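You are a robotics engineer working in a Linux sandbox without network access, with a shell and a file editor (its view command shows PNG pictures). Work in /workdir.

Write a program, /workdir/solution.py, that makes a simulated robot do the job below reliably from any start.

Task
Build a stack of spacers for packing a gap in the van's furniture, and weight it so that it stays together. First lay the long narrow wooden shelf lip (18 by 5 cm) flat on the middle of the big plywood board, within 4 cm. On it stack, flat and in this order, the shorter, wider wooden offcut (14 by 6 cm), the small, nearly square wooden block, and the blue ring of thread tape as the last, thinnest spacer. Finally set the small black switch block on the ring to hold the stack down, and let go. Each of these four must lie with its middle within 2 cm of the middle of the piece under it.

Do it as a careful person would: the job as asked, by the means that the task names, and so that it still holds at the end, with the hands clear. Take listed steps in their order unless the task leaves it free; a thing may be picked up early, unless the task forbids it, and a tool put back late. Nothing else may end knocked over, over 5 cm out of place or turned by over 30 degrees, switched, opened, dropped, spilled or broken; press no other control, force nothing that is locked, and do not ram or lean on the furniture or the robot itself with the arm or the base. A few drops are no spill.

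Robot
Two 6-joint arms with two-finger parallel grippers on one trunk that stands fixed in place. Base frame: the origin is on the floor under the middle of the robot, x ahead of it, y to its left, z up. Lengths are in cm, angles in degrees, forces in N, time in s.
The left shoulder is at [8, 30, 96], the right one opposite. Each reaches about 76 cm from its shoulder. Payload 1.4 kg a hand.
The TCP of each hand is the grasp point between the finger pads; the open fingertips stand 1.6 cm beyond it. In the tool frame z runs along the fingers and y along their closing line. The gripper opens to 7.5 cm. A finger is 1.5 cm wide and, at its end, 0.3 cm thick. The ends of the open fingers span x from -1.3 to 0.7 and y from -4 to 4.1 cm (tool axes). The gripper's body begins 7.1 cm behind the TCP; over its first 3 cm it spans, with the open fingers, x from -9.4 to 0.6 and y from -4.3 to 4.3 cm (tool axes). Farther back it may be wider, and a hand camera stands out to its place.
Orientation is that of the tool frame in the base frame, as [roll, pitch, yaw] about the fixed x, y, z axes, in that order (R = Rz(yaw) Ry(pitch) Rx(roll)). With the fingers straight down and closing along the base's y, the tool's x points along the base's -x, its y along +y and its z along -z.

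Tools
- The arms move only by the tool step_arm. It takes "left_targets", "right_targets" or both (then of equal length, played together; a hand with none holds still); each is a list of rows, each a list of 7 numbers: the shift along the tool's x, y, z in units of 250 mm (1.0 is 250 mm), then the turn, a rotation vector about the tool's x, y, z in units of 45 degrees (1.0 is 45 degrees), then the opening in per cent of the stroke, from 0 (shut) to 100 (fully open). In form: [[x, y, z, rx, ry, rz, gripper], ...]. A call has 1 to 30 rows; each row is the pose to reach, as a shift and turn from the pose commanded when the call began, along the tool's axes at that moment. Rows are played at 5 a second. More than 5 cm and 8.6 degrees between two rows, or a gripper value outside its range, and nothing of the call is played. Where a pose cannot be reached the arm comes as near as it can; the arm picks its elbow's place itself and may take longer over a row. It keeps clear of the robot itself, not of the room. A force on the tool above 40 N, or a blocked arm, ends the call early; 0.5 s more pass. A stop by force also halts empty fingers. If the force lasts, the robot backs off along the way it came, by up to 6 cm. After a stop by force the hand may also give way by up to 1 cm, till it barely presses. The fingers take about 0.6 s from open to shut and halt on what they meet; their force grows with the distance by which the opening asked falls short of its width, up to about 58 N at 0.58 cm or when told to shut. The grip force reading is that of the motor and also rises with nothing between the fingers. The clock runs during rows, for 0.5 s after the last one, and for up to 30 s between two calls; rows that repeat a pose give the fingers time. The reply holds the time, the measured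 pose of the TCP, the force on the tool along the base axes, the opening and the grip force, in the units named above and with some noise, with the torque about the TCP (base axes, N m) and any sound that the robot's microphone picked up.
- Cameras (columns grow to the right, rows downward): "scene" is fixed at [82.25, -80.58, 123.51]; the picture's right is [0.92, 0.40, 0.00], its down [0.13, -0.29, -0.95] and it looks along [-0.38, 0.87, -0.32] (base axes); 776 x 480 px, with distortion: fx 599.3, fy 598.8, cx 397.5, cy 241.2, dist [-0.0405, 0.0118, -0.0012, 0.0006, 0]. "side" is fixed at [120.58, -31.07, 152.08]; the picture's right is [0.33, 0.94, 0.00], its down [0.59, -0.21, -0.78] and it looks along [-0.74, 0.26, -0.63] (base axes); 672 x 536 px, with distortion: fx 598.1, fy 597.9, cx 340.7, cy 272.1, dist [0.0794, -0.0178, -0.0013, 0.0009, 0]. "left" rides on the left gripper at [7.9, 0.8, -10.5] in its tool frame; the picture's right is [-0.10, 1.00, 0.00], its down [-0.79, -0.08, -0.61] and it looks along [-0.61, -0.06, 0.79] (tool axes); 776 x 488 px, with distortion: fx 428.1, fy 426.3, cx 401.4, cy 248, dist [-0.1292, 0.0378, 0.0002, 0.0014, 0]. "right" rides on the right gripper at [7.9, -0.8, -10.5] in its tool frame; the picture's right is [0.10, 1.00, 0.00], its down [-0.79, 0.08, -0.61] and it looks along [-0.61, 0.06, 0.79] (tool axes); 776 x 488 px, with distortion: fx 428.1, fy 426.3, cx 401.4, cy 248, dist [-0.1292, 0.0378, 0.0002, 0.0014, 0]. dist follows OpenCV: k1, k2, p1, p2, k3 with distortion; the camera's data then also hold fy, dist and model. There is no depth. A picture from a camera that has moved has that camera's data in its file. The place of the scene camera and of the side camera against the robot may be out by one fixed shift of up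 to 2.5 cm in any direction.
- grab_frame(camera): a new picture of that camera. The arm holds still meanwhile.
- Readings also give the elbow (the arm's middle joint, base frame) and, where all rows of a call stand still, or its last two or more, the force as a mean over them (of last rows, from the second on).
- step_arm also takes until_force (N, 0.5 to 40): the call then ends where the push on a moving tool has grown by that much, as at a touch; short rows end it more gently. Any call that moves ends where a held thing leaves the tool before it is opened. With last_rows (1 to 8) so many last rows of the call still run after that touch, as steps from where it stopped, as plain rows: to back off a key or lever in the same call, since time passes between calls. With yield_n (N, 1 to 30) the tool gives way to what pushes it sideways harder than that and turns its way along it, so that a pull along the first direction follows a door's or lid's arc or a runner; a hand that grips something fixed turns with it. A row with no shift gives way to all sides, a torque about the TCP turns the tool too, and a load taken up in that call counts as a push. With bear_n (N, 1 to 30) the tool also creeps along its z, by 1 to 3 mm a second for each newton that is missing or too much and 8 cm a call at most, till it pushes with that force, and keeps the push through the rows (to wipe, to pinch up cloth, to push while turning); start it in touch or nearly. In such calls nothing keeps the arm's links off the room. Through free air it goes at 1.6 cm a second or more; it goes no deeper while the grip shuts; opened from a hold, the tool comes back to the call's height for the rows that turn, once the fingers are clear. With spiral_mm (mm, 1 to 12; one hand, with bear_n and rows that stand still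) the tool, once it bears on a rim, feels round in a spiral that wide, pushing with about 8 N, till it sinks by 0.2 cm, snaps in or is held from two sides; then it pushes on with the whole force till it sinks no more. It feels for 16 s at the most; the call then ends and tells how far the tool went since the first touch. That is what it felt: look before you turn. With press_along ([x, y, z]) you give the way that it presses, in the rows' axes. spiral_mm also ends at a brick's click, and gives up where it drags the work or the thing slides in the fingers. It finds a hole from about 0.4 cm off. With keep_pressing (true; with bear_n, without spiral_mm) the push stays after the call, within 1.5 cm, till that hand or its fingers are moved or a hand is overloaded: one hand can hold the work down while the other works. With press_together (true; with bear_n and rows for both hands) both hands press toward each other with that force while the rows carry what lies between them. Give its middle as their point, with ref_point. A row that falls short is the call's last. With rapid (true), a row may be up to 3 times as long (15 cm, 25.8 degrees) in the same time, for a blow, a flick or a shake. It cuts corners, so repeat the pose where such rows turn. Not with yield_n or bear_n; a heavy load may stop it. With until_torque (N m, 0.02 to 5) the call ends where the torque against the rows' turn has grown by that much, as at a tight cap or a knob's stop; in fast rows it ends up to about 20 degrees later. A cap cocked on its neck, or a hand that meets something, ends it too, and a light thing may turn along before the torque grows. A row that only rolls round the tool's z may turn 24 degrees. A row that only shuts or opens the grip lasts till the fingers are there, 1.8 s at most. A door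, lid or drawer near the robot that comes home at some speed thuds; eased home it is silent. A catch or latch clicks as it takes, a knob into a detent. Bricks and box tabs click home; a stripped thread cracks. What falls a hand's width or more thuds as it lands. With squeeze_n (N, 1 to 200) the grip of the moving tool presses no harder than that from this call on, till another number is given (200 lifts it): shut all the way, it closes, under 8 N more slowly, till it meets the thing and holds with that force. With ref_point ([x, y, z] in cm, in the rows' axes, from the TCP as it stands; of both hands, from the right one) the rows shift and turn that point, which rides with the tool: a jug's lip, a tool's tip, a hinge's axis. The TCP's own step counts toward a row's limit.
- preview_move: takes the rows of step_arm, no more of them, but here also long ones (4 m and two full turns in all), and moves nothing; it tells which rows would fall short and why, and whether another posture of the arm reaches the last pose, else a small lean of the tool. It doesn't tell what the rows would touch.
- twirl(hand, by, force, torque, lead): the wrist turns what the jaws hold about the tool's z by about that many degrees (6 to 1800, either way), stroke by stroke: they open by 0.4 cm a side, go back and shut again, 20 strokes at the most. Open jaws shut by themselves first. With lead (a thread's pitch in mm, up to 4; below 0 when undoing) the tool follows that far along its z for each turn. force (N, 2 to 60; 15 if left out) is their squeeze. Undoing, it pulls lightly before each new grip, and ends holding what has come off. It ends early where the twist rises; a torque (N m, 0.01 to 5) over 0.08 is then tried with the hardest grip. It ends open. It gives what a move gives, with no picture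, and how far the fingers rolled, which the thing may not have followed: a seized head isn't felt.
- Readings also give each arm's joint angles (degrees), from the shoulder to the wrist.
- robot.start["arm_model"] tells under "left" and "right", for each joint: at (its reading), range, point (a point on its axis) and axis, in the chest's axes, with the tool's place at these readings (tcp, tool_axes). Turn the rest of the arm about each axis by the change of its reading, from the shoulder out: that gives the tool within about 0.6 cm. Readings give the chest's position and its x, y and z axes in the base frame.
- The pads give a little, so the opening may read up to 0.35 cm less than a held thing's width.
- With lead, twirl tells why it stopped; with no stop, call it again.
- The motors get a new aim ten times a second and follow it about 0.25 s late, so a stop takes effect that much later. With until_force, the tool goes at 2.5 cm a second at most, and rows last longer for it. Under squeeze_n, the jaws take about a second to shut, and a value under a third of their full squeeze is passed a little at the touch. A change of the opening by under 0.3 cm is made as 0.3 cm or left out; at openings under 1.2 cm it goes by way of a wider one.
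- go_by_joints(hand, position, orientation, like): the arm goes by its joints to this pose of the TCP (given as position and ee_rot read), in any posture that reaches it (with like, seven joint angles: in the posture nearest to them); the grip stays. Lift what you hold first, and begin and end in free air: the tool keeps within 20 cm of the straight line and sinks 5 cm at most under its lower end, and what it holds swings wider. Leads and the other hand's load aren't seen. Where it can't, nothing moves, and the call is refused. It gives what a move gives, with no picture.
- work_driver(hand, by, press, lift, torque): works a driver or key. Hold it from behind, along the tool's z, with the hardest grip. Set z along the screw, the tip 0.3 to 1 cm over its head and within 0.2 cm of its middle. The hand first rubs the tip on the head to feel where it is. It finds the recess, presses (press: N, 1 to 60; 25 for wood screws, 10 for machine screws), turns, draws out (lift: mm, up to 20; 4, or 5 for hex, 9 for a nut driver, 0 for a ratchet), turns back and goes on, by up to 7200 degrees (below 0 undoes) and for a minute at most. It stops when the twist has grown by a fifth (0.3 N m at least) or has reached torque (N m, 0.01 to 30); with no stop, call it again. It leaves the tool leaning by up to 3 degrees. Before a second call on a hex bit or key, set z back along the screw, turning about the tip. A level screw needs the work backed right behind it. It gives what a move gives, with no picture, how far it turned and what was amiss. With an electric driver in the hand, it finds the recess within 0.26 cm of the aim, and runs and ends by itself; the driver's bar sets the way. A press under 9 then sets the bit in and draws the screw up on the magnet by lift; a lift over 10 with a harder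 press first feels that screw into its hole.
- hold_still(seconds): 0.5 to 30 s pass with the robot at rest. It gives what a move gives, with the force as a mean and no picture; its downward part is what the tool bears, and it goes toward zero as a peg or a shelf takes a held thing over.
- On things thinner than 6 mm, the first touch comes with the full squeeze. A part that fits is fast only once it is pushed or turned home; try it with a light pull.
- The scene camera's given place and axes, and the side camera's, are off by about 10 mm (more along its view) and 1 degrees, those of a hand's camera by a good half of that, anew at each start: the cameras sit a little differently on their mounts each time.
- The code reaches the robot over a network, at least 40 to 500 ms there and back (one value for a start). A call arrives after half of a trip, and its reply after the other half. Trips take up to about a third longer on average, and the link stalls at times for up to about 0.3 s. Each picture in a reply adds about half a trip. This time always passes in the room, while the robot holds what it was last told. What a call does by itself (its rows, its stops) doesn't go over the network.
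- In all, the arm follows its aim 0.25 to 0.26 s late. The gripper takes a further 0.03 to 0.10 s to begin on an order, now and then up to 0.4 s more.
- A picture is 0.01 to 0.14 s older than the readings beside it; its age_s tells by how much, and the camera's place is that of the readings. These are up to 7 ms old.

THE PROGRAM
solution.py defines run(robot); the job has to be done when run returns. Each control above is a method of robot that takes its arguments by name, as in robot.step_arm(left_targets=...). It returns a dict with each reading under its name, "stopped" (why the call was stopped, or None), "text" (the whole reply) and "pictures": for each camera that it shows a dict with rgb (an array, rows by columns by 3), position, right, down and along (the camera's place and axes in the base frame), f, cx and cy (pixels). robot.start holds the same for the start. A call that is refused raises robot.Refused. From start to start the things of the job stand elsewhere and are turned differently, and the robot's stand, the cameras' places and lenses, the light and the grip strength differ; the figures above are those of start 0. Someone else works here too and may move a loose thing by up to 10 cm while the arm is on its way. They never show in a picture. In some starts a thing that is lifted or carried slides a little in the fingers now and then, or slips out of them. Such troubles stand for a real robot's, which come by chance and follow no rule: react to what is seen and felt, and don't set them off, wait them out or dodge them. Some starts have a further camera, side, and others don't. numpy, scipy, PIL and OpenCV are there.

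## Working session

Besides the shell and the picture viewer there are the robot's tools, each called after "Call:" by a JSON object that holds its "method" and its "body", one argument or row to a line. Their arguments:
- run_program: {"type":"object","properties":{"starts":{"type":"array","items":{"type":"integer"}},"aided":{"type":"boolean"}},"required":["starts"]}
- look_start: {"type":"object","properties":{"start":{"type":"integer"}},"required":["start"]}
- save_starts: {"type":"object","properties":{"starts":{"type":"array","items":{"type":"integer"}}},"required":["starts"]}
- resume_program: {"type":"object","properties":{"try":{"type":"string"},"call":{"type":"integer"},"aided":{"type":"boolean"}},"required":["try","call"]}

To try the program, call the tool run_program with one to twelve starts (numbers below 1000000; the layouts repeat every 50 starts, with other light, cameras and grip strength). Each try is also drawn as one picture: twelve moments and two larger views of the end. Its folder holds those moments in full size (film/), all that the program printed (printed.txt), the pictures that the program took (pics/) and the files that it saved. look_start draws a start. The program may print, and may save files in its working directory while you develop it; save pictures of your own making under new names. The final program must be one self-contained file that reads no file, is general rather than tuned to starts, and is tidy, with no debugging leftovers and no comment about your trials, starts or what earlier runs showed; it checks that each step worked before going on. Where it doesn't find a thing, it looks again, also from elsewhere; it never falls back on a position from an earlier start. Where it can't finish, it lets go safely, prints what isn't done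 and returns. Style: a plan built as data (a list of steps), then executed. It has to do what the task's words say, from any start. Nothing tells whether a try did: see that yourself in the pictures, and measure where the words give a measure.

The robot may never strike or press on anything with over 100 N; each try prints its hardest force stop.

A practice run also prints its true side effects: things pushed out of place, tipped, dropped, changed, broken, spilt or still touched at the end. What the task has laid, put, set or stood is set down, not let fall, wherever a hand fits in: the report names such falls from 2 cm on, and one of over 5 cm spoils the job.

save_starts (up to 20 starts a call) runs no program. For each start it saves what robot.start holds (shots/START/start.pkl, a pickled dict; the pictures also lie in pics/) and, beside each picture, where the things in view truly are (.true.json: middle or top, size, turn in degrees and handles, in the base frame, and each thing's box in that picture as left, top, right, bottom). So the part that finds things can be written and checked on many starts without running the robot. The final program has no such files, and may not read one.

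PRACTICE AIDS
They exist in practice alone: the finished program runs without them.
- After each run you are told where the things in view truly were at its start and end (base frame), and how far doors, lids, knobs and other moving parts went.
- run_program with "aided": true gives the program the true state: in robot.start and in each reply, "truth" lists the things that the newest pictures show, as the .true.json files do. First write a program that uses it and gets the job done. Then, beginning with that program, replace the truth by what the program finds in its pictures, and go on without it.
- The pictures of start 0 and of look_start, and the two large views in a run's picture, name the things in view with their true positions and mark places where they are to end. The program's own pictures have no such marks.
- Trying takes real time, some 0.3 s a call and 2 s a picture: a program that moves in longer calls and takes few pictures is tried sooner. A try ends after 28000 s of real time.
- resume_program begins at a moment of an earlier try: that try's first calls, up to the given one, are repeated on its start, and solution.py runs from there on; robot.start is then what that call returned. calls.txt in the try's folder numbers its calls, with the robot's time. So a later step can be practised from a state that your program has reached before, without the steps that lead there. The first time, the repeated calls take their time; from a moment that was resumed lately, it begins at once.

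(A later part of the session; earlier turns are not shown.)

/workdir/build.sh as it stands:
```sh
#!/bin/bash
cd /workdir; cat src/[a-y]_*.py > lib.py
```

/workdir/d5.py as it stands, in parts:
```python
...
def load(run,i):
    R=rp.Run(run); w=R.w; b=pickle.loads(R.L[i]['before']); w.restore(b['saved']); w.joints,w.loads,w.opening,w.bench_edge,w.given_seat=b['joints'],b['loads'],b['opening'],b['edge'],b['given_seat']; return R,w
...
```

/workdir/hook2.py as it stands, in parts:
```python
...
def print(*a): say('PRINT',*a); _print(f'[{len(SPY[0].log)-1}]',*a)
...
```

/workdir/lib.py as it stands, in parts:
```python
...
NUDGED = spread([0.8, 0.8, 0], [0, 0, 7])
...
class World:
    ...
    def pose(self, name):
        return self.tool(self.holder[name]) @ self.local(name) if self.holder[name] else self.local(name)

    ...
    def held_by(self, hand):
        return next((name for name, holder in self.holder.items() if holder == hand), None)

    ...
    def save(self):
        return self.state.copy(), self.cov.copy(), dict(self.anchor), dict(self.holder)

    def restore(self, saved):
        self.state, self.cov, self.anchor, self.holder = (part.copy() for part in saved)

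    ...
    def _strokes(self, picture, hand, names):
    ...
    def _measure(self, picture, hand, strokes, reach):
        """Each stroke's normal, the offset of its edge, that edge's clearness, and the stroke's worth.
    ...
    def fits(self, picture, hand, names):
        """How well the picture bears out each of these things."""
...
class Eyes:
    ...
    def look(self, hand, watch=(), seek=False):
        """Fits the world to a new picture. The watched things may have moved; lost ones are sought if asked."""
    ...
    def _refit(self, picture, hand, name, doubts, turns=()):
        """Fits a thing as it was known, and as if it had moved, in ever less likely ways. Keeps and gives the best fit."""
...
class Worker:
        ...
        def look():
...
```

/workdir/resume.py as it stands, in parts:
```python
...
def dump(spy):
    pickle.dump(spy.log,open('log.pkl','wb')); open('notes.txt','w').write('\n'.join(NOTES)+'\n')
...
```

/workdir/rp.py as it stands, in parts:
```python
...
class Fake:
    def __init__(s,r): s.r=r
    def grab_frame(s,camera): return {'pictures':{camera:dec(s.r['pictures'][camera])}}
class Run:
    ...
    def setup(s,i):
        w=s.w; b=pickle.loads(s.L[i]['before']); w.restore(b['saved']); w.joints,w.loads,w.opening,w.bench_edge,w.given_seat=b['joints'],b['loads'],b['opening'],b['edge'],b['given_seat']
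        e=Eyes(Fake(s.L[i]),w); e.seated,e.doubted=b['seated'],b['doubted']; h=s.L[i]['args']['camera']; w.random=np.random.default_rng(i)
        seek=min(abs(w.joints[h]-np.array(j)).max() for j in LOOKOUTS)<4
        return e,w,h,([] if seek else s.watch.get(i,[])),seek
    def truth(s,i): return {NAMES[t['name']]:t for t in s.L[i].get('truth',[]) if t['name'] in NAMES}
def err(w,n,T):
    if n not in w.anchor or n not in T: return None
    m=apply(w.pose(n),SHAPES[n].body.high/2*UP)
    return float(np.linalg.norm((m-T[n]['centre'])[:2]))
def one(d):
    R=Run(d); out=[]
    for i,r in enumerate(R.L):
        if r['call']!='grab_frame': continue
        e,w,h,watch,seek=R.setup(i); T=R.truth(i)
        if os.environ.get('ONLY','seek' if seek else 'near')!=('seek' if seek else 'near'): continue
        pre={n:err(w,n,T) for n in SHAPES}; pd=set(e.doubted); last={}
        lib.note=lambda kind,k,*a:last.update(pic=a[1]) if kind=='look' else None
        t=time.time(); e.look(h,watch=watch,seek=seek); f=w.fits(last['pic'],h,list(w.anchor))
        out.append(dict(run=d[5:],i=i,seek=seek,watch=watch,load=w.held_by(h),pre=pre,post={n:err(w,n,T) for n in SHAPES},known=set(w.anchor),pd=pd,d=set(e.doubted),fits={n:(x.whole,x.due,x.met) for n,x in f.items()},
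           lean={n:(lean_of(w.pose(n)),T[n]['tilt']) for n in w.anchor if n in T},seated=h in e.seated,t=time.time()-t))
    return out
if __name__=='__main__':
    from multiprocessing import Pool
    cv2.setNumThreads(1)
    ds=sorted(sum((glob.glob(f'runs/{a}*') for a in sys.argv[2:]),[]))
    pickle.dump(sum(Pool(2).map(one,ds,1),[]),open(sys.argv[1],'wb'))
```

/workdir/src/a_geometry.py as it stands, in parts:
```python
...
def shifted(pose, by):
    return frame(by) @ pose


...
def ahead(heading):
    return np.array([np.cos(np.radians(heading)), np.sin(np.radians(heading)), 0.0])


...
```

View /workdir/v/a.png

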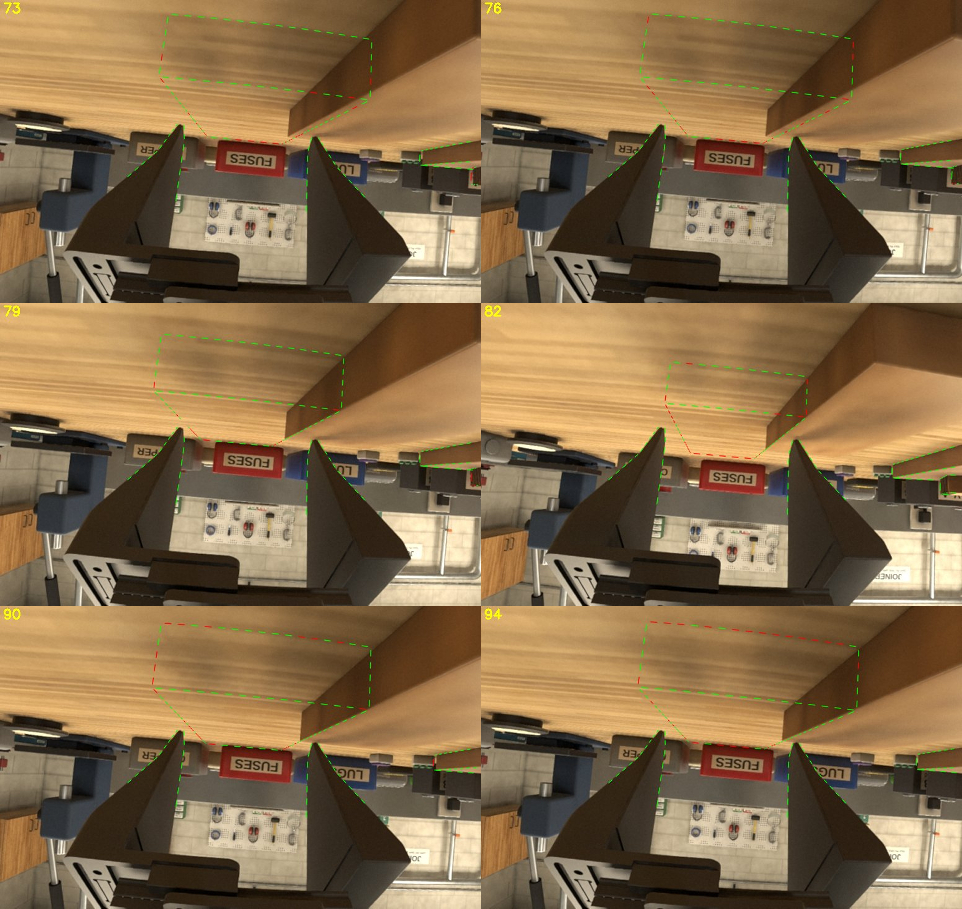

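```bash
cd /workdir && ./build.sh && cat > neg.py <<'E'
import rp,sys,glob,pickle,lib
from rp import *
def grab(w,pic,h,n):
    st=w._strokes(pic,h,[n])
    if len(st.owner)<4: return None
    got={}; orig=pic.match
    def spy(a,b,normals,tones,reach):
        steps=np.arange(-9,9.1,0.5)
        grid=(a[:,None,None]+(b-a)[:,None,None]*np.linspace(0.06,0.94,9)[None,None,:,None]+normals[:,None,None]*steps[None,:,None,None]).astype(np.float32)
        got['profile']=cv2.remap(pic.soft,grid.reshape(len(a),-1,2),None,cv2.INTER_LINEAR,borderMode=cv2.BORDER_REPLICATE).reshape(*grid.shape[:3],3).mean(axis=2)
        got['unit']=np.linalg.norm(normals,axis=1); return orig(a,b,normals,tones,reach)
    pic.match=spy; _,off,clear,worth=w._measure(pic,h,st,2.5); del pic.match
    return dict(got,off=off,clear=clear,worth=worth,tone=st.tone,whiten=pic.whiten,fit=w.fits(pic,h,[n])[n].share)
def one(d):
    R=Run(d); out=[]; rng=np.random.default_rng(1); prev=None
    for i,r in enumerate(R.L):
        if r['call']!='grab_frame': continue
        e,w,h,watch,seek=R.setup(i); T=R.truth(i)
        if seek or not watch: continue
        n=watch[0]; fresh=(n,w.held_by(h))!=prev; prev=n,w.held_by(h)
        if not fresh and rng.random()>0.25 or n not in T or n not in w.anchor: continue
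        last={}; lib.note=lambda kind,k,*a:last.update(pic=a[1]) if kind=='look' else None
        pre=w.save(); e.look(h,watch=watch); pic=last['pic']; tag=d[6:].replace('_start','.')+f':{i}'
        er=err(w,n,T); g=grab(w,pic,h,n)
        if g and (er<1.2 or n=='board' and er<2 or er>3): out.append(dict(g,tag=tag,n=n,pos=er<3,real=True,load=w.held_by(h)))
        if er<3 and w.pose(n)[2,3]<90.5 and n!='board':
            base=w.save(); k=0
            for _ in range(12):
                w.restore(pre); by=ahead(rng.uniform(0,360))*rng.uniform(3,9); w.anchor[n]=shifted(w.anchor[n],by)
                if w.fits(pic,h,[n])[n].due<7 or w.pose(n)[0,3]<w.bench_edge+3: continue
                e._refit(pic,h,n,[NUDGED]); g=grab(w,pic,h,n)
                if g and err(w,n,T)>2.2: out.append(dict(g,tag=tag,n=n,pos=False,real=False,load=None,by=by)); k+=1
                if k>=2: break
    return out
if __name__=='__main__':
    from multiprocessing import Pool
    cv2.setNumThreads(1)
    ds=sorted(sum((glob.glob(f'runs/{a}*') for a in sys.argv[1:]),[]))
    pickle.dump(sum(Pool(2).map(one,ds,1),[]),open('neg.pkl','wb'))
E
sed -i "s/if r\['call'\]!='grab_frame': continue/if r['call']!='grab_frame' or i>300: continue/" neg.py; time OMP_NUM_THREADS=1 timeout 570 python3 neg.py 023 025 022
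```

```text
real	1m53.892s
user	3m42.597s
sys	0m1.097s
```

```bash
cd /workdir && cat > neg2.py <<'E'
import pickle,numpy as np,cv2
O=pickle.load(open('neg.pkl','rb'))
def metric(o,k=0,alpha=0,lo=0,hi=0.6,half=10,q=50,step=0):
    P=o['profile'][:,18-half:18+half+1]; steps=np.arange(-half,half+1)[1:-1]/2; reach=2.5
    level=cv2.blur(P,(9,1))[:,1:-1]+12; rise=P[:,2:]-P[:,:-2]
    s=np.linalg.norm((rise/level)@o['whiten'].T,axis=2)/o['unit'][:,None]**alpha
    noise=12+k*np.percentile(s,q,axis=1)[:,None]**2
    s=s*np.where(((rise/level)*o['tone'][:,None]).sum(2)>=0,1,0.3)
    peak=(s>=np.roll(s,1,1))&(s>np.roll(s,-1,1)); clear=peak*s**2/(s**2+noise)*(abs(steps)<=reach)
    b=(clear*s**0.25*np.exp(-(steps/reach)**2)).argmax(1); c=clear[np.arange(len(b)),b]
    met=o['worth']*np.clip((c-lo)/(hi-lo),0,1)*np.clip(2-abs(o['off']),0,1)
    return met.sum()/o['worth'].sum()
O=[o for o in O if o['worth'].sum()>6]
def report(**kw):
    s=''
    for kind in (('lip','offcut','block','board'),('ring',),('switch',)):
        p=np.array([metric(o,**kw) for o in O if o['n'] in kind and o['pos']]); n=np.array([metric(o,**kw) for o in O if o['n'] in kind and not o['pos']])
        s+=f' | {len(p)} pos {np.percentile(p,[0,1,5,25]).round(2)} {len(n)} neg {np.percentile(n,[50,90,99,100]).round(2)}'
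    print(kw,s)
if __name__=='__main__':
    report()
    report(alpha=0.5); report(alpha=1)
    report(k=4); report(k=8); report(k=16); report(k=8,half=18); report(k=16,half=18); report(k=16,half=18,q=30); report(k=32,half=18,q=30); report(k=8,lo=0.3,hi=0.6,half=18); report(alpha=1,lo=0.3,hi=0.6)
E
OMP_NUM_THREADS=1 python3 neg2.py | cut -c1-260
```

```text
{}  | 445 pos [0.23 0.78 0.86 0.92] 235 neg [0.4  0.66 0.78 0.82] | 40 pos [0.9  0.91 0.93 0.98] 80 neg [0.52 0.74 0.86 0.9 ] | 39 pos [0.7  0.74 0.89 0.95] 79 neg [0.51 0.75 0.91 0.95]
{'alpha': 0.5}  | 445 pos [0.19 0.78 0.86 0.92] 235 neg [0.37 0.62 0.73 0.78] | 40 pos [0.9  0.91 0.93 0.98] 80 neg [0.51 0.73 0.85 0.87] | 39 pos [0.7  0.74 0.89 0.95] 79 neg [0.48 0.75 0.88 0.94]
{'alpha': 1}  | 445 pos [0.16 0.78 0.85 0.92] 235 neg [0.34 0.57 0.71 0.76] | 40 pos [0.9  0.91 0.93 0.98] 80 neg [0.5  0.7  0.85 0.85] | 39 pos [0.7  0.74 0.89 0.95] 79 neg [0.46 0.74 0.86 0.92]
{'k': 4}  | 445 pos [0.14 0.58 0.72 0.82] 235 neg [0.22 0.44 0.62 0.66] | 40 pos [0.82 0.82 0.83 0.9 ] 80 neg [0.28 0.4  0.63 0.68] | 39 pos [0.7  0.71 0.72 0.81] 79 neg [0.32 0.48 0.67 0.73]
{'k': 8}  | 445 pos [0.1  0.42 0.61 0.72] 235 neg [0.15 0.33 0.53 0.62] | 40 pos [0.63 0.65 0.68 0.76] 80 neg [0.19 0.3  0.5  0.58] | 39 pos [0.49 0.5  0.53 0.65] 79 neg [0.23 0.41 0.55 0.64]
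{'k': 16}  | 445 pos [0.06 0.28 0.47 0.57] 235 neg [0.1  0.23 0.42 0.55] | 40 pos [0.4  0.45 0.53 0.57] 80 neg [0.12 0.18 0.4  0.47] | 39 pos [0.3  0.3  0.32 0.43] 79 neg [0.14 0.32 0.45 0.48]
{'k': 8, 'half': 18}  | 445 pos [0.12 0.59 0.71 0.82] 235 neg [0.17 0.38 0.58 0.65] | 40 pos [0.84 0.84 0.86 0.93] 80 neg [0.2  0.34 0.61 0.63] | 39 pos [0.68 0.69 0.73 0.81] 79 neg [0.24 0.46 0.59 0.68]
{'k': 16, 'half': 18}  | 445 pos [0.08 0.46 0.62 0.74] 235 neg [0.12 0.3  0.5  0.63] | 40 pos [0.73 0.74 0.78 0.86] 80 neg [0.13 0.22 0.53 0.56] | 39 pos [0.55 0.55 0.56 0.68] 79 neg [0.16 0.36 0.5  0.59]
{'k': 16, 'half': 18, 'q': 30}  | 445 pos [0.13 0.67 0.74 0.84] 235 neg [0.17 0.38 0.59 0.65] | 40 pos [0.89 0.89 0.91 0.97] 80 neg [0.21 0.36 0.6  0.63] | 39 pos [0.7  0.71 0.72 0.8 ] 79 neg [0.25 0.45 0.64 0.67]
{'k': 32, 'half': 18, 'q': 30}  | 445 pos [0.09 0.57 0.66 0.78] 235 neg [0.12 0.31 0.53 0.63] | 40 pos [0.83 0.84 0.86 0.93] 80 neg [0.14 0.27 0.52 0.57] | 39 pos [0.57 0.58 0.6  0.71] 79 neg [0.18 0.38 0.53 0.6 ]
{'k': 8, 'lo': 0.3, 'hi': 0.6, 'half': 18}  | 445 pos [0.02 0.41 0.6  0.74] 235 neg [0.04 0.24 0.5  0.62] | 40 pos [0.73 0.74 0.82 0.89] 80 neg [0.06 0.2  0.5  0.53] | 39 pos [0.46 0.49 0.56 0.66] 79 neg [0.07 0.31 0.46 0.52]
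{'alpha': 1, 'lo': 0.3, 'hi': 0.6}  | 445 pos [0.12 0.76 0.84 0.91] 235 neg [0.23 0.48 0.66 0.69] | 40 pos [0.9  0.91 0.93 0.98] 80 neg [0.4  0.64 0.79 0.8 ] | 39 pos [0.7  0.74 0.89 0.95] 79 neg [0.36 0.7  0.84 0.87]
```

```bash
cd /workdir && cat > neg3.py <<'E'
from neg2 import *
for kw in (dict(k=8,half=18,q=30),dict(k=16,half=18,q=20),dict(k=32,half=18,q=20),dict(k=8,half=18,q=30,alpha=1),dict(k=16,half=18,q=30,alpha=1),dict(k=8,half=18,q=30,alpha=1,lo=.3),dict(k=8,half=18,q=30,lo=.3),dict(k=8,half=18,q=30,lo=.5,hi=.7),dict(k=4,half=18,q=30,lo=.5,hi=.7,alpha=1),dict(k=4,half=18,q=30,lo=.4,hi=.8,alpha=1),dict(lo=.6,hi=.9,alpha=1),dict(lo=.7,hi=.9)): report(**kw)
kw=dict(k=8,half=18,q=30,alpha=1,lo=.3)
print([(o['tag'],o['n'],round(metric(o,**kw),2),round(o['fit'],2),o['load']) for o in sorted((o for o in O if o['pos']),key=lambda o:metric(o,**kw))[:10]])
print([(o['tag'],o['n'],round(metric(o,**kw),2),round(o['fit'],2),o['real'],int(o['worth'].sum())) for o in sorted((o for o in O if not o['pos']),key=lambda o:-metric(o,**kw))[:12]])
print([(o['tag'],o['n'],round(metric(o,**kw),2),round(o['fit'],2)) for o in O if not o['pos'] and o['real']])
E
OMP_NUM_THREADS=1 python3 neg3.py | sed 's/np.float64//g; s/np.float32//g; s/[0-9]* pos/pos/g; s/[0-9]* neg/neg/g' | cut -c1-700
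```

```text
{'k': 8, 'half': 18, 'q': 30}  | pos [0.16 0.72 0.79 0.88] neg [0.22 0.46 0.63 0.67] | pos [0.9  0.91 0.92 0.98] neg [0.29 0.48 0.68 0.69] | pos [0.7  0.74 0.83 0.9 ] neg [0.32 0.53 0.74 0.77]
{'k': 16, 'half': 18, 'q': 20}  | pos [0.16 0.71 0.77 0.87] neg [0.21 0.42 0.62 0.65] | pos [0.9  0.91 0.92 0.98] neg [0.26 0.44 0.65 0.67] | pos [0.7  0.73 0.78 0.87] neg [0.29 0.5  0.72 0.79]
{'k': 32, 'half': 18, 'q': 20}  | pos [0.12 0.64 0.72 0.82] neg [0.15 0.35 0.58 0.64] | pos [0.88 0.89 0.92 0.96] neg [0.18 0.34 0.57 0.61] | pos [0.66 0.66 0.69 0.76] neg [0.21 0.44 0.64 0.64]
{'k': 8, 'half': 18, 'q': 30, 'alpha': 1}  | pos [0.13 0.72 0.78 0.87] neg [0.2  0.42 0.62 0.66] | pos [0.9  0.9  0.92 0.98] neg [0.29 0.45 0.66 0.68] | pos [0.7  0.74 0.83 0.9 ] neg [0.3  0.53 0.73 0.75]
{'k': 16, 'half': 18, 'q': 30, 'alpha': 1}  | pos [0.1  0.67 0.74 0.83] neg [0.15 0.36 0.57 0.65] | pos [0.89 0.89 0.91 0.97] neg [0.21 0.36 0.59 0.62] | pos [0.7  0.7  0.72 0.8 ] neg [0.24 0.45 0.62 0.67]
{'k': 8, 'half': 18, 'q': 30, 'alpha': 1, 'lo': 0.3}  | pos [0.08 0.62 0.7  0.84] neg [0.08 0.3  0.53 0.62] | pos [0.9  0.9  0.92 0.97] neg [0.11 0.28 0.58 0.58] | pos [0.7  0.72 0.78 0.86] neg [0.15 0.38 0.6  0.64]
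{'k': 8, 'half': 18, 'q': 30, 'lo': 0.3}  | pos [0.08 0.62 0.72 0.85] neg [0.09 0.32 0.56 0.62] | pos [0.9  0.9  0.92 0.97] neg [0.12 0.28 0.58 0.59] | pos [0.7  0.72 0.78 0.86] neg [0.16 0.39 0.61 0.68]
{'k': 8, 'half': 18, 'q': 30, 'lo': 0.5, 'hi': 0.7}  | pos [0.06 0.53 0.63 0.78] neg [0.05 0.26 0.52 0.62] | pos [0.82 0.84 0.9  0.96] neg [0.06 0.22 0.48 0.55] | pos [0.54 0.54 0.58 0.66] neg [0.09 0.34 0.47 0.51]
{'k': 4, 'half': 18, 'q': 30, 'lo': 0.5, 'hi': 0.7, 'alpha': 1}  | pos [0.08 0.55 0.68 0.82] neg [0.06 0.28 0.52 0.62] | pos [0.89 0.89 0.92 0.98] neg [0.09 0.27 0.57 0.57] | pos [0.7  0.74 0.79 0.9 ] neg [0.12 0.34 0.6  0.65]
{'k': 4, 'half': 18, 'q': 30, 'lo': 0.4, 'hi': 0.8, 'alpha': 1}  | pos [0.07 0.58 0.67 0.81] neg [0.07 0.28 0.52 0.62] | pos [0.89 0.89 0.92 0.97] neg [0.1  0.27 0.57 0.57] | pos [0.7  0.72 0.76 0.83] neg [0.14 0.36 0.57 0.61]
{'lo': 0.6, 'hi': 0.9, 'alpha': 1}  | pos [0.1  0.57 0.67 0.83] neg [0.11 0.31 0.56 0.62] | pos [0.89 0.9  0.92 0.98] neg [0.2  0.45 0.61 0.67] | pos [0.7  0.74 0.89 0.95] neg [0.18 0.43 0.64 0.71]
{'lo': 0.7, 'hi': 0.9}  | pos [0.1  0.62 0.72 0.86] neg [0.11 0.38 0.59 0.63] | pos [0.9  0.9  0.93 0.98] neg [0.17 0.43 0.64 0.65] | pos [0.7  0.74 0.89 0.95] neg [0.24 0.44 0.7  0.8 ]
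[('23.20:54', 'board', (0.08), 0.23, 'lip'), ('22.20:69', 'board', (0.1), 0.3, 'lip'), ('22.26:128', 'offcut', (0.23), 0.73, 'block'), ('23.19:36', 'board', (0.57), 0.93, 'lip'), ('23.26:268', 'block', (0.61), 0.99, 'switch'), ('22.17:88', 'board', (0.63), 0.83, 'lip'), ('22.21:52', 'board', (0.64), 0.95, 'lip'), ('23.19:121', 'offcut', (0.66), 0.96, None), ('22.18:113', 'offcut', (0.66), 0.98, None), ('22.26:195', 'block', (0.66), 0.86, 'ring')]
[('22.23:218', 'switch', (0.64), 0.88, False, 23), ('22.22:55', 'offcut', (0.62), 0.69, False, 20), ('25.29:174', 'switch', (0.59), 0.74, False, 11), ('25.32:147', 'offcut', (0.59), 0.68, False, 22), ('25.31:219', 'ring', (0.58), 0.77, False, 9), ('22.22:174', 'switch', (0.58), 0.95, False, 19), ('23.28:146', 'ring', (0.58), 0.86, False, 32), ('22.21:69', 'offcut', (0.53), 0.75, False, 36), ('23.26:92', 'lip', (0.53), 0.68, False, 40), ('25.33:136', 'ring', (0.52), 0.79, False, 28), ('25.33:57', 'offcut', (0.49), 0.78, False, 40), ('22.20:179', 'ring', (0.49), 0.9, False, 18)]
[('22.19:55', 'offcut', (0.0), 0.26), ('22.20:202', 'switch', (0.38), 0.07), ('22.20:210', 'switch', (0.49), 0.89), ('22.21:21', 'lip', (0.06), 0.61), ('22.26:132', 'offcut', (0.37), 0.8), ('22.26:140', 'offcut', (0.3), 0.49), ('23.21:237', 'switch', (0.04), 0.0), ('23.26:59', 'board', (0.1), 0.42), ('25.31:67', 'offcut', (0.13), 0.68), ('25.31:70', 'offcut', (0.12), 0.69), ('25.31:94', 'offcut', (0.33), 0.68), ('25.31:102', 'offcut', (0.31), 0.71)]
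```

```bash
cd /workdir; ls; wc -l src/*; cat mk.sh build.sh
```

```text
__pycache__
base.py
build.sh
cal1.py
cal10.py
cal2.py
cal3.py
cal4.py
cal5.py
cal6.py
cal7.pkl
cal7.py
cal8.py
cal9.py
chk1.py
cov.py
d1.py
d2.py
d3.py
d4.py
d5.py
det0.py
det1.py
det2.py
det3.py
det4.py
dev.py
dim1.py
e1.py
e2.py
e3.py
ed.py
exp1.py
exp10.py
exp11.py
exp12.py
exp2.py
exp3.py
exp4.py
exp5.py
exp6.py
exp7.py
exp8.py
exp9.py
ez.py
fing.pkl
fr1.py
fs.pkl
fs.py
fv.py
fv2.py
fv3.py
fv4.py
hook.py
hook2.py
hs.pkl
hs.py
j1.py
j10.py
j11.py
j12.py
j13.py
j14.py
j2.py
j3.py
j4.py
j5.py
j6.py
j7.py
j8.py
j9.py
kin.py
lg.py
lib.py
lib_022.py
look1.py
mk.sh
mock.py
mont.py
mv.py
neg.pkl
neg.py
neg2.py
neg3.py
nt.py
os1.pkl
os1.py
os2.py
pics
plan1.py
plan2.py
r0.pkl
r1.pkl
resume.py
roc.pkl
roc.py
roc2.py
rp.py
rs.py
runs
rv.py
rz.py
shots
sm.py
solution.py
src
src_011
src_012
src_020
src_022
src_025
st1.pkl
st1.py
st2.py
start0
sw1.py
sw2.py
t1.py
tr.py
v
vis0.py
vis1.py
z1.py
z2.py
z3.py
  181 src/a_geometry.py
  170 src/b_shapes.py
  131 src/c_picture.py
  350 src/d_world.py
  109 src/e_finding.py
  108 src/f_arm.py
  101 src/g_room.py
  205 src/h_plan.py
  451 src/i_work.py
 1806 total
#!/bin/bash
cd /workdir; ./build.sh; cat lib.py hook2.py > solution.py; python3 -m py_compile solution.py
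#!/bin/bash
cd /workdir; cat src/[a-y]_*.py > lib.py
```

```bash
cd /workdir; cat src/a_geometry.py src/b_shapes.py src/c_picture.py
```

```text
"""Stacks four spacers on the plywood board and weights them with the switch block.

The hand cameras fit edge models of the things and of the fingers. One filter keeps the
things' poses together with each arm's own errors, so the fingers are steered by where
they really are. Lengths are in cm; angles are in degrees unless they are rotation vectors.
"""
from contextlib import contextmanager, suppress
from dataclasses import dataclass, replace
from functools import partial
from itertools import product

import cv2
import numpy as np

HANDS = ("left", "right")
SIDE = {"left": 1, "right": -1}
OTHER = {"left": "right", "right": "left"}
BENCH_Z = 90.0
UP = np.array([0.0, 0.0, 1.0])
ELBOW, LEAST_BEND, EASY_BEND = 2, 30, 46     # the joint and its readings; a stretched arm swings


# ---------------------------------------------------------------- geometry

def turn(vector):
    return cv2.Rodrigues(np.asarray(vector, float))[0]


def turn_vector(rotation):
    skew = (rotation - rotation.T)[[2, 0, 1], [1, 2, 0]] / 2
    sine, cosine = np.linalg.norm(skew), (np.trace(rotation) - 1) / 2
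    if cosine < -0.9:
        return cv2.Rodrigues(np.ascontiguousarray(rotation))[0].ravel()
    return skew * (np.arctan2(sine, cosine) / sine if sine > 1e-12 else 1.0)


def frame(position=(0, 0, 0), rotation=None):
    pose = np.eye(4)
    pose[:3, 3] = position
    if rotation is not None:
        left, _, right = np.linalg.svd(rotation)
        pose[:3, :3] = left @ right
    return pose


def nudge(six):
    """The frame of a shift and a rotation vector."""
    pose = np.eye(4)
    pose[:3, 3], pose[:3, :3] = six[:3], turn(six[3:])
    return pose


def inverse(pose):
    back = np.eye(4)
    back[:3, :3] = pose[:3, :3].T
    back[:3, 3] = -back[:3, :3] @ pose[:3, 3]
    return back


def apply(pose, points):
    return np.asarray(points) @ pose[:3, :3].T + pose[:3, 3]


def shifted(pose, by):
    return frame(by) @ pose


def flat(x, y, z, yaw):
    return nudge([x, y, z, 0, 0, np.radians(yaw)])


def yaw_of(pose):
    return bearing(pose[:, 0])


def lean_of(pose):
    return np.degrees(np.arccos(np.clip(pose[2, 2], -1, 1)))


def wrap(angle, period=360):
    return (angle + period / 2) % period - period / 2


def ahead(heading):
    return np.array([np.cos(np.radians(heading)), np.sin(np.radians(heading)), 0.0])


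def bearing(vector):
    return np.degrees(np.arctan2(vector[1], vector[0]))


def tool_frame(position, heading, tilt):
    """Jaws level, fingers tilted from straight down toward the heading, camera behind them."""
    sine, cosine = np.sin(np.radians(tilt)), np.cos(np.radians(tilt))
    x, z = -cosine * ahead(heading) - sine * UP, sine * ahead(heading) - cosine * UP
    return frame(position, np.column_stack([x, np.cross(z, x), z]))


def apart(a, b):
    """The distance and the angle between two poses."""
    angle = np.linalg.norm(turn_vector(a[:3, :3].T @ b[:3, :3]))
    return np.linalg.norm(a[:3, 3] - b[:3, 3]), np.degrees(angle)


def between(a, b, share):
    pose = a @ nudge(np.r_[0, 0, 0, share * turn_vector(a[:3, :3].T @ b[:3, :3])])
    pose[:3, 3] = a[:3, 3] + share * (b[:3, 3] - a[:3, 3])
    return pose


def read_pose(reply, hand):
    roll, pitch, yaw = np.radians(reply[hand + "_ee_rot"])
    return frame(reply[hand + "_position"], turn([0, 0, yaw]) @ turn([0, pitch, 0]) @ turn([roll, 0, 0]))


class Kinematics:
    """An arm's six joints, from the model that the robot gives."""
    LEVERS = np.radians([50, 58, 42, 22, 18, 8])     # about how far a degree of each joint swings the tool

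    def __init__(self, start, hand):
        model, chest = start["arm_model"][hand], np.array(start["chest position"])
        self.used = np.linalg.norm(model["axis"], axis=1) > 0.5
        self.at, self.range, self.points, axes = (
            np.array(model[key], float)[self.used] for key in ("at", "range", "point", "axis"))
        self.range[ELBOW, 0] = LEAST_BEND
        self.points += chest
        self.axes = axes / np.linalg.norm(axes, axis=1)[:, None]
        self.tool = frame(chest + model["tcp"], np.array(model["tool_axes"]).T)

    def chain(self, joints):
        """The tool's pose, a point on each joint's axis, and the axes."""
        pose, points, axes = np.eye(4), np.empty((6, 3)), np.empty((6, 3))
        for i, angle in enumerate(np.radians(joints - self.at)):
            points[i], axes[i] = apply(pose, self.points[i]), pose[:3, :3] @ self.axes[i]
            link = np.eye(4)
            link[:3, :3] = turn(self.axes[i] * angle)
            link[:3, 3] = self.points[i] - link[:3, :3] @ self.points[i]
            pose = pose @ link
        return pose @ self.tool, points, axes

    def forward(self, joints):
        return self.chain(joints)[0]

    def solve(self, goal, seed, margin=1.0):
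        """The joints that reach the goal, or None."""
        joints, last = np.array(seed, float), np.inf
        for count in range(40):
            pose, points, axes = self.chain(joints)
            error = np.r_[goal[:3, 3] - pose[:3, 3], 20 * turn_vector(goal[:3, :3] @ pose[:3, :3].T)]
            size = np.linalg.norm(error)
            if size < 0.005:
                return joints
            if count > 8 and size > 0.97 * last:
                break
            slope = np.vstack([np.cross(axes, pose[:3, 3] - points).T, 20 * axes.T])
            step = np.degrees(np.linalg.solve(slope.T @ slope + min(size, 2) * np.eye(6), slope.T @ error))
            step *= min(1, 30 / abs(step).max())
            joints = np.clip(joints + step, self.range[:, 0] + margin, self.range[:, 1] - margin)
            last = size
        return None

    def sample(self, path, cm, degrees=None):
        """A path of joint readings, cut into steps that move the tool no more than these, even by one joint alone."""
        samples = [path[0]]
        for a, b in zip(path, path[1:]):
            distance, angle = apart(self.forward(a), self.forward(b))
            distance = max(distance, *(abs(b - a) * self.LEVERS))
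            if distance > cm or angle > (degrees or 2.2 * cm):
                count = int(max(distance / cm, angle / (degrees or 2.2 * cm))) + 1
                samples += self.sample(list(np.linspace(a, b, count + 1)), cm, degrees)[1:]
            else:
                samples.append(b)
        return samples

    def loads(self, joints):
        """About how hard the arm's own weight turns each joint, in units of 3 N m."""
        pose, points, axes = self.chain(joints)
        masses = [(2, 0.9, points[2]), (3, 0.7, points[3]), (4, 0.4, points[4]),
                  (6, 1.0, apply(pose, [-4, 0, -11]))]
        return np.array([sum(mass * np.cross(place - points[i], -UP) @ axes[i]
                             for last, mass, place in masses if i < last) for i in range(6)]) / 30


# ---------------------------------------------------------------- shapes

def rectangle(length, width):
    return np.array([[1, 1], [-1, 1], [-1, -1], [1, -1]]) * [length / 2, width / 2]


def circle(diameter, corners):
    angles = np.arange(corners) * 2 * np.pi / corners
    return np.c_[np.cos(angles), np.sin(angles)] * diameter / 2 * (1 + np.pi ** 2 / (3 * corners ** 2))


def centroid(outline):
    moments = cv2.moments(outline.astype(np.float32))
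    return np.array([moments["m10"], moments["m01"]]) / moments["m00"]


def dotted(line, step):
    """Points along a line of corners, no more than step apart."""
    line = np.array(line, float)
    return np.vstack([np.linspace(a, b, int(np.linalg.norm(b - a) / step) + 1, endpoint=False)
                      for a, b in zip(line, line[1:])] + [line[-1]])


# Which way the log colour changes from outside an edge to inside it.
TONES = {"wood": (1, -1.55, 0.55), "blue": (-1, 0, 1), "black": (-1, -1, -1), "steel": (-1, 0, 1),
         "glossy": (-1, -1, -1), "lit": (1, 1, 1), "shaded": (0, -1, -1), "any": (0, 0, 0)}


class Prism:
    """An upright prism over a convex outline, in its thing's own axes."""

    def __init__(self, outline, low, high, tone):
        self.outline, self.low, self.high, self.tone = np.array(outline, float), low, high, tone
        along = np.roll(self.outline, -1, axis=0) - self.outline
        outward = np.c_[along[:, 1], -along[:, 0], np.zeros(len(along))]
        outward /= np.linalg.norm(outward, axis=1)[:, None]
        self.normals = np.vstack([outward, UP, -UP])
        self.offsets = np.r_[(outward[:, :2] * self.outline).sum(axis=1), high, -low]

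    def corners(self):
        return np.array([[x, y, z] for z in (self.low, self.high) for x, y in self.outline])

    def distance(self, points):
        """Roughly how far the points lie outside; below zero inside."""
        beyond = points @ self.normals.T - self.offsets
        side, level = beyond[..., :-2].max(axis=-1), beyond[..., -2:].max(axis=-1)
        return np.hypot(np.maximum(side, 0), np.maximum(level, 0)) + np.minimum(np.maximum(side, level), 0)

    def hides(self, points, eye, rim):
        room = self.offsets + rim - points @ self.normals.T
        rate = (eye - points) @ self.normals.T
        share = room / np.where(abs(rate) < 1e-9, 1e-9, rate)
        return np.where(rate < 0, share, 0).max(axis=1).clip(0) < np.where(rate >= 0, share, 1).min(axis=1)

    def edges(self, eye):
        """The edges in sight, each as its two ends, a way into its face, and its tone."""
        facing = self.normals @ eye > self.offsets
        sides, top, bottom = facing[:-2], facing[-2], facing[-1]
        wall = "shaded" if self.tone == "wood" else self.tone
        crease = {"wood": "lit", "blue": "any"}.get(self.tone)
        found = []
        for i, a in enumerate(self.outline):
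            b = self.outline[(i + 1) % len(sides)]
            for z, cap, down, tone in ((self.high, top, -UP, self.tone), (self.low, bottom, UP, wall)):
                if cap and sides[i]:
                    found.append((np.r_[a, z], np.r_[b, z], -self.normals[i], crease))
                elif cap:
                    found.append((np.r_[a, z], np.r_[b, z], -self.normals[i], tone))
                elif sides[i]:
                    found.append((np.r_[a, z], np.r_[b, z], down, wall))
            if sides[i] != sides[i - 1]:
                inward = (b if sides[i] else self.outline[i - 1]) - a
                found.append((np.r_[a, self.low], np.r_[a, self.high], np.r_[inward, 0], wall))
        return [edge for edge in found if edge[3]]


class RoundedBox(Prism):
    """A dark, glossy box with rounded edges."""

    def __init__(self, length, width, height, radius, tone):
        super().__init__(rectangle(length, width), 0, height, tone)
        self.radius = radius
        self.core = Prism(rectangle(length - 2 * radius, width - 2 * radius), radius, height - radius, tone)

    def hides(self, points, eye, rim):
        return self.core.hides(points, eye, rim + 0.6 * self.radius)

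    def edges(self, eye):
        # Seen at a low angle the top shines, so that the dark part ends within its near rim.
        elevation = bearing([np.linalg.norm(eye[:2]), eye[2] - self.high])
        found, shines = [], elevation < 22
        for a, b, _, tone in self.core.edges(eye):
            out = np.cross(b - a, eye - a)
            out *= np.sign(out @ (a - self.high / 2 * UP)) * self.radius / np.linalg.norm(out)
            if not (shines and a[2] == self.core.high):
                found.append((a + out, b + out, -out, tone))
        if shines:
            rim = self.core.corners()[4:]
            for a, b, normal in zip(rim, np.roll(rim, -1, axis=0), self.normals):
                if normal @ eye > 0.6 * np.linalg.norm(eye):
                    out = self.radius * ahead(elevation + 58)[:2] @ [normal, UP]
                    found.append((a + out, b + out, -UP, "glossy"))
        return found


@dataclass
class Shape:
    title: str
    body: Prism
    period: float = 180          # the turn after which it looks the same; 0 if round
    fittings: tuple = ()
    pins: float = 0              # how far thin parts stand out of its top
    squeeze: float = 58
    sure: float = 0.9            # the share of its edges that a picture must show to count as a find

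    @property
    def parts(self):
        return [self.body, *self.fittings]

    @property
    def top(self):
        return max(part.high for part in self.parts)

    @property
    def bulk(self):
        return Prism(self.body.outline, 0, self.top + self.pins, self.body.tone)

    @property
    def rim(self):
        """Points round its underside."""
        return dotted([[x, y, 0] for x, y in [*self.body.outline, self.body.outline[0]]], 1.0)

    def span(self, direction):
        return float(np.ptp(self.body.outline @ direction[:2]))


SHAPES = {
    "board": Shape("plywood board",
                   Prism([[-4.65, -13.2], [9.27, -10.05], [1.56, 16.7], [-4.95, 13.78]], 0, 1.77, "wood"), 360),
    "lip": Shape("shelf lip", Prism(rectangle(18, 4.97), 0, 1.87, "wood")),
    "offcut": Shape("offcut", Prism(rectangle(14, 5.97), 0, 1.87, "wood")),
    "block": Shape("small block", Prism(rectangle(6.98, 5.97), 0, 1.85, "wood"),
                   fittings=(Prism(circle(2.36, 16), 2.73, 2.84, "steel"),), sure=0.83),
    "ring": Shape("tape ring", Prism(circle(5.39, 32), 0, 1.49, "blue"), 0, squeeze=15, sure=0.65),
    "switch": Shape("switch block", RoundedBox(5.48, 3.98, 2.97, 0.35, "black"), pins=1.1, squeeze=25, sure=0.65),
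}

SWITCH_INSIDE = np.array(list(product(np.linspace(-2, 2, 6), np.linspace(-1.3, 1.3, 4), (0.6, 1.1, 1.6))))

# One open finger in the tool's axes, y counted from its pad: the two outlines that the
# hand's camera sees, and the rest of its bulk.
FINGER_BACK = np.array([[0.57, 0, 1.39], [-0.68, 0, 1.3], [-2.93, 0, -1.71]])
FINGER_FRONT = np.array([[0.53, 0.32, 1.39], [0.97, 0.51, -1.85], [1.28, 1.13, -4.21]])
FINGER_ROOT = np.array([[0.6, 2.5, -5.2], [0.6, 2.5, -7.0], [0.6, 0, -7.0], [-7.0, 0, -6.8]])
FINGER_BULK = np.vstack([dotted(line, 0.6) for line in (
    [[0.5, 0, 1.6], [0.97, 0, -1.85], [1.28, 0, -4.2], [0.6, 0, -7]],
    [[0.5, 0.32, 1.6], *FINGER_FRONT[1:], *FINGER_ROOT[:2]],
    [[-0.7, 0, 1.5], FINGER_BACK[2], FINGER_ROOT[3]],
    [[-0.7, 0.32, 1.5], [-2.9, 0.6, -1.7], [-5, 2.5, -7]])])
# Balls round the gripper's body, its camera and the wrist: x, y, z and radius.
HAND_BULK = np.array([[x, y, -8.5, 2.0] for x in (-7.9, -5.5, -3, -0.8) for y in (-4.5, -1.5, 1.5, 4.5)]
                     + [[8.57, 0.8, -11.37, 2.45], [5.5, 0.4, -11.5, 2.3], [0, 0, -12.5, 3.8],
                        [0, 0, -16.6, 4.8], [0, 0, -22, 4.8]])
FULL_OPENING = 7.5


def finger_points(points, opening, side):
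    return (points + [0, opening / 2, 0]) * [1, side, 1]


# ---------------------------------------------------------------- pictures

GAMMA = 2.2


class Picture:
    """One picture of a hand's camera, with the means to find edges in it."""
    DIRECTIONS = 8

    def __init__(self, shot):
        self.rgb = np.asarray(shot["rgb"])[..., :3].astype(np.float32)
        self.size = np.array(self.rgb.shape[1::-1])
        self.focal = np.array([shot["f"], shot.get("fy", shot["f"])])
        self.middle = np.array([shot["cx"], shot["cy"]])
        self.lens = np.array(shot.get("dist", [0] * 5), float)[:4]
        self.given = frame(shot["position"], np.column_stack([shot["right"], shot["down"], shot["along"]]))
        self.soft = cv2.GaussianBlur(self.rgb ** GAMMA, (0, 0), 0.7) ** (1 / GAMMA)
        self.log = np.log(cv2.GaussianBlur(self.rgb, (0, 0), 1.0) + 12)
        warmth = self.log[..., 0] - self.log[..., 2]
        wooden = (warmth > 0.2) & (self.log[..., 1] > np.percentile(self.log[..., 1], 45))
        wooden |= wooden.mean() < 0.02
        self.bench_colour = np.median(self.log[wooden], axis=0)
        self.dark = self.log.sum(axis=2) < np.percentile(self.log.sum(axis=2), 75) - 0.6
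        self.hidden = np.zeros(self.rgb.shape[:2], np.uint8)
        slopes = [cv2.Sobel(self.log, -1, dx, 1 - dx) / 8 for dx in (1, 0)]
        self.whiten = self._whitening(slopes, wooden)
        self.maps = self._edge_maps([cv2.transform(slope, self.whiten) for slope in slopes])

    @staticmethod
    def _whitening(slopes, wooden):
        """The colour scaling under which grain and the bench's stripes have unit size."""
        samples = np.vstack([cv2.blur(slope, (3, 3))[wooden][::5] for slope in slopes]).astype(float)
        kept = samples[np.linalg.norm(samples, axis=1) <= np.percentile(np.linalg.norm(samples, axis=1), 90)]
        for _ in range(3):
            values, vectors = np.linalg.eigh(kept.T @ kept / len(kept) + 1e-7 * np.eye(3))
            whiten = (vectors / np.sqrt(values)).T
            kept = samples[np.linalg.norm(samples @ whiten.T, axis=1) < 4]
        return whiten.astype(np.float32)

    def _edge_maps(self, slopes):
        """At half size, per blur and direction: how much more edge there is than round about."""
        strengths = []
        for angle in np.arange(self.DIRECTIONS) * np.pi / self.DIRECTIONS:
            stroke = np.zeros((11, 11), np.float32)
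            for step in np.linspace(-5, 5, 41):
                stroke[round(5 + step * np.cos(angle)), round(5 - step * np.sin(angle))] += 1 / 41
            across = cv2.filter2D(cv2.addWeighted(slopes[0], np.cos(angle), slopes[1], np.sin(angle), 0), -1, stroke)
            strengths.append(np.sqrt(cv2.transform(across * across, np.ones((1, 3), np.float32))))
        maps = []
        for i, strength in enumerate(strengths):
            clear = np.maximum(strength - strengths[i - self.DIRECTIONS // 2], 0) ** 2
            edge = cv2.resize(clear / (clear + 12), None, fx=0.5, fy=0.5, interpolation=cv2.INTER_AREA)
            levels = [cv2.GaussianBlur(cv2.dilate(edge, np.ones((grow, grow))), (0, 0), blur)
                      for grow, blur in ((3, 2.2), (1, 1.3), (1, 0.5))]
            maps.append([level - 0.7 * cv2.blur(level, (21, 21)) for level in levels])
        return np.array(maps).swapaxes(0, 1)

    def project(self, points):
        """Pixels of points that are given in the camera's axes."""
        depth = np.maximum(points[..., 2], 0.5)
        x, y = points[..., 0] / depth, points[..., 1] / depth
        k1, k2, p1, p2 = self.lens
        square = np.minimum(x * x + y * y, 2.5)
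        scale = 1 + k1 * square + k2 * square * square
        bent = [x * scale + 2 * p1 * x * y + p2 * (square + 2 * x * x),
                y * scale + p1 * (square + 2 * y * y) + 2 * p2 * x * y]
        return np.stack(bent, axis=-1) * self.focal + self.middle

    def hide_fingers(self, mount, opening, rim):
        to_camera = inverse(mount)
        self.hidden[:] = 0
        for side in (1, -1):
            outline = np.vstack([FINGER_BACK[::-1], FINGER_FRONT, FINGER_ROOT[:2]])
            outline = np.vstack([finger_points(outline, opening, side), finger_points(FINGER_ROOT[3:], opening, side)])
            pixels = self.project(apply(to_camera, outline))
            pixels = np.insert(pixels, -1, pixels[-2:] + [0, 300], axis=0)
            cv2.fillPoly(self.hidden, [np.rint(pixels).astype(np.int32)], 1)
        rail = self.project(apply(to_camera, [[0.6, y, -6.2] for y in np.linspace(-1, 1, 5) * (opening / 2 + 2.5)]))
        cv2.fillPoly(self.hidden, [np.rint(np.vstack([rail, rail[[-1, 0]] + [0, 300]])).astype(np.int32)], 1)
        self.hidden = cv2.dilate(self.hidden, cv2.getStructuringElement(cv2.MORPH_ELLIPSE, (2 * rim + 1,) * 2))

    def hide(self, points):
        """Leaves out what lies round these points, which are given in the camera's axes."""
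        if points[:, 2].min() > 2:
            hull = cv2.convexHull(np.rint(self.project(points)).astype(np.int32))
            cv2.polylines(cv2.fillConvexPoly(self.hidden, hull, 1), [hull], True, 1, 7)

    def inside(self, pixels, border=3):
        return ((pixels > border) & (pixels < self.size - 1 - border)).all(axis=-1)

    def in_sight(self, pixels):
        x, y = np.moveaxis(np.clip(np.rint(pixels), 0, self.size - 1).astype(int), -1, 0)
        return self.inside(pixels) & (self.hidden[y, x] == 0)

    def darkness(self, points):
        """The share of these points, given in the camera's axes, that lie on something dark."""
        pixels = self.project(points)
        x, y = np.rint(pixels[self.in_sight(pixels)]).astype(int).T
        return self.dark[y, x].mean() if len(x) else 1.0

    def match(self, a, b, normals, tones, reach):
        """For strokes from a to b: how far along its normal the nearest fitting edge lies, and how clear it is."""
        steps = np.arange(-reach - 2.5, reach + 2.6, 0.5)
        grid = (a[:, None, None] + (b - a)[:, None, None] * np.linspace(0.06, 0.94, 9)[None, None, :, None]
                + normals[:, None, None] * steps[None, :, None, None]).astype(np.float32)
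        profile = cv2.remap(self.soft, grid.reshape(len(a), -1, 2), None, cv2.INTER_LINEAR,
                            borderMode=cv2.BORDER_REPLICATE).reshape(*grid.shape[:3], 3).mean(axis=2)
        level = cv2.blur(profile, (9, 1))[:, 1:-1] + 12
        rise, steps = profile[:, 2:] - profile[:, :-2], steps[1:-1]
        slope = (rise / level) @ self.whiten.T
        strength = np.linalg.norm(slope, axis=2)
        strength *= np.where(((rise / level) * tones[:, None]).sum(axis=2) >= 0, 1, 0.3)
        peak = (strength >= np.roll(strength, 1, axis=1)) & (strength > np.roll(strength, -1, axis=1))
        clear = peak * strength ** 2 / (strength ** 2 + 12) * (abs(steps) <= reach)
        best = (clear * strength ** 0.25 * np.exp(-(steps / reach) ** 2)).argmax(axis=1).clip(4, len(steps) - 5)
        rows, near = np.arange(len(a)), best[:, None] + np.arange(-4, 5)
        light = (profile / 255) ** GAMMA
        even = (light[:, 2:] - light[:, :-2])[rows[:, None], near] / (level[rows, best][:, None] / 255) ** GAMMA
        bump = ((even @ self.whiten.T) * (even[:, 4:5] @ self.whiten.T)).sum(axis=2)
        bump = np.maximum(bump - 0.5 * bump.max(axis=1, keepdims=True), 0) + 1e-9
        return (bump * steps[near]).sum(axis=1) / bump.sum(axis=1), clear[rows, best]

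    def from_above(self, image, camera, xs, ys, z):
        """The image as a map of the level z, and which cells of it are in sight."""
        grid = np.stack(np.meshgrid(xs, ys, [z], indexing="ij"), axis=-1)[:, :, 0]
        points = apply(inverse(camera), grid)
        pixels = self.project(points)
        seen = self.in_sight(pixels) & (points[..., 2] > 3)
        return cv2.remap(image, pixels.astype(np.float32), None, cv2.INTER_LINEAR), seen
```

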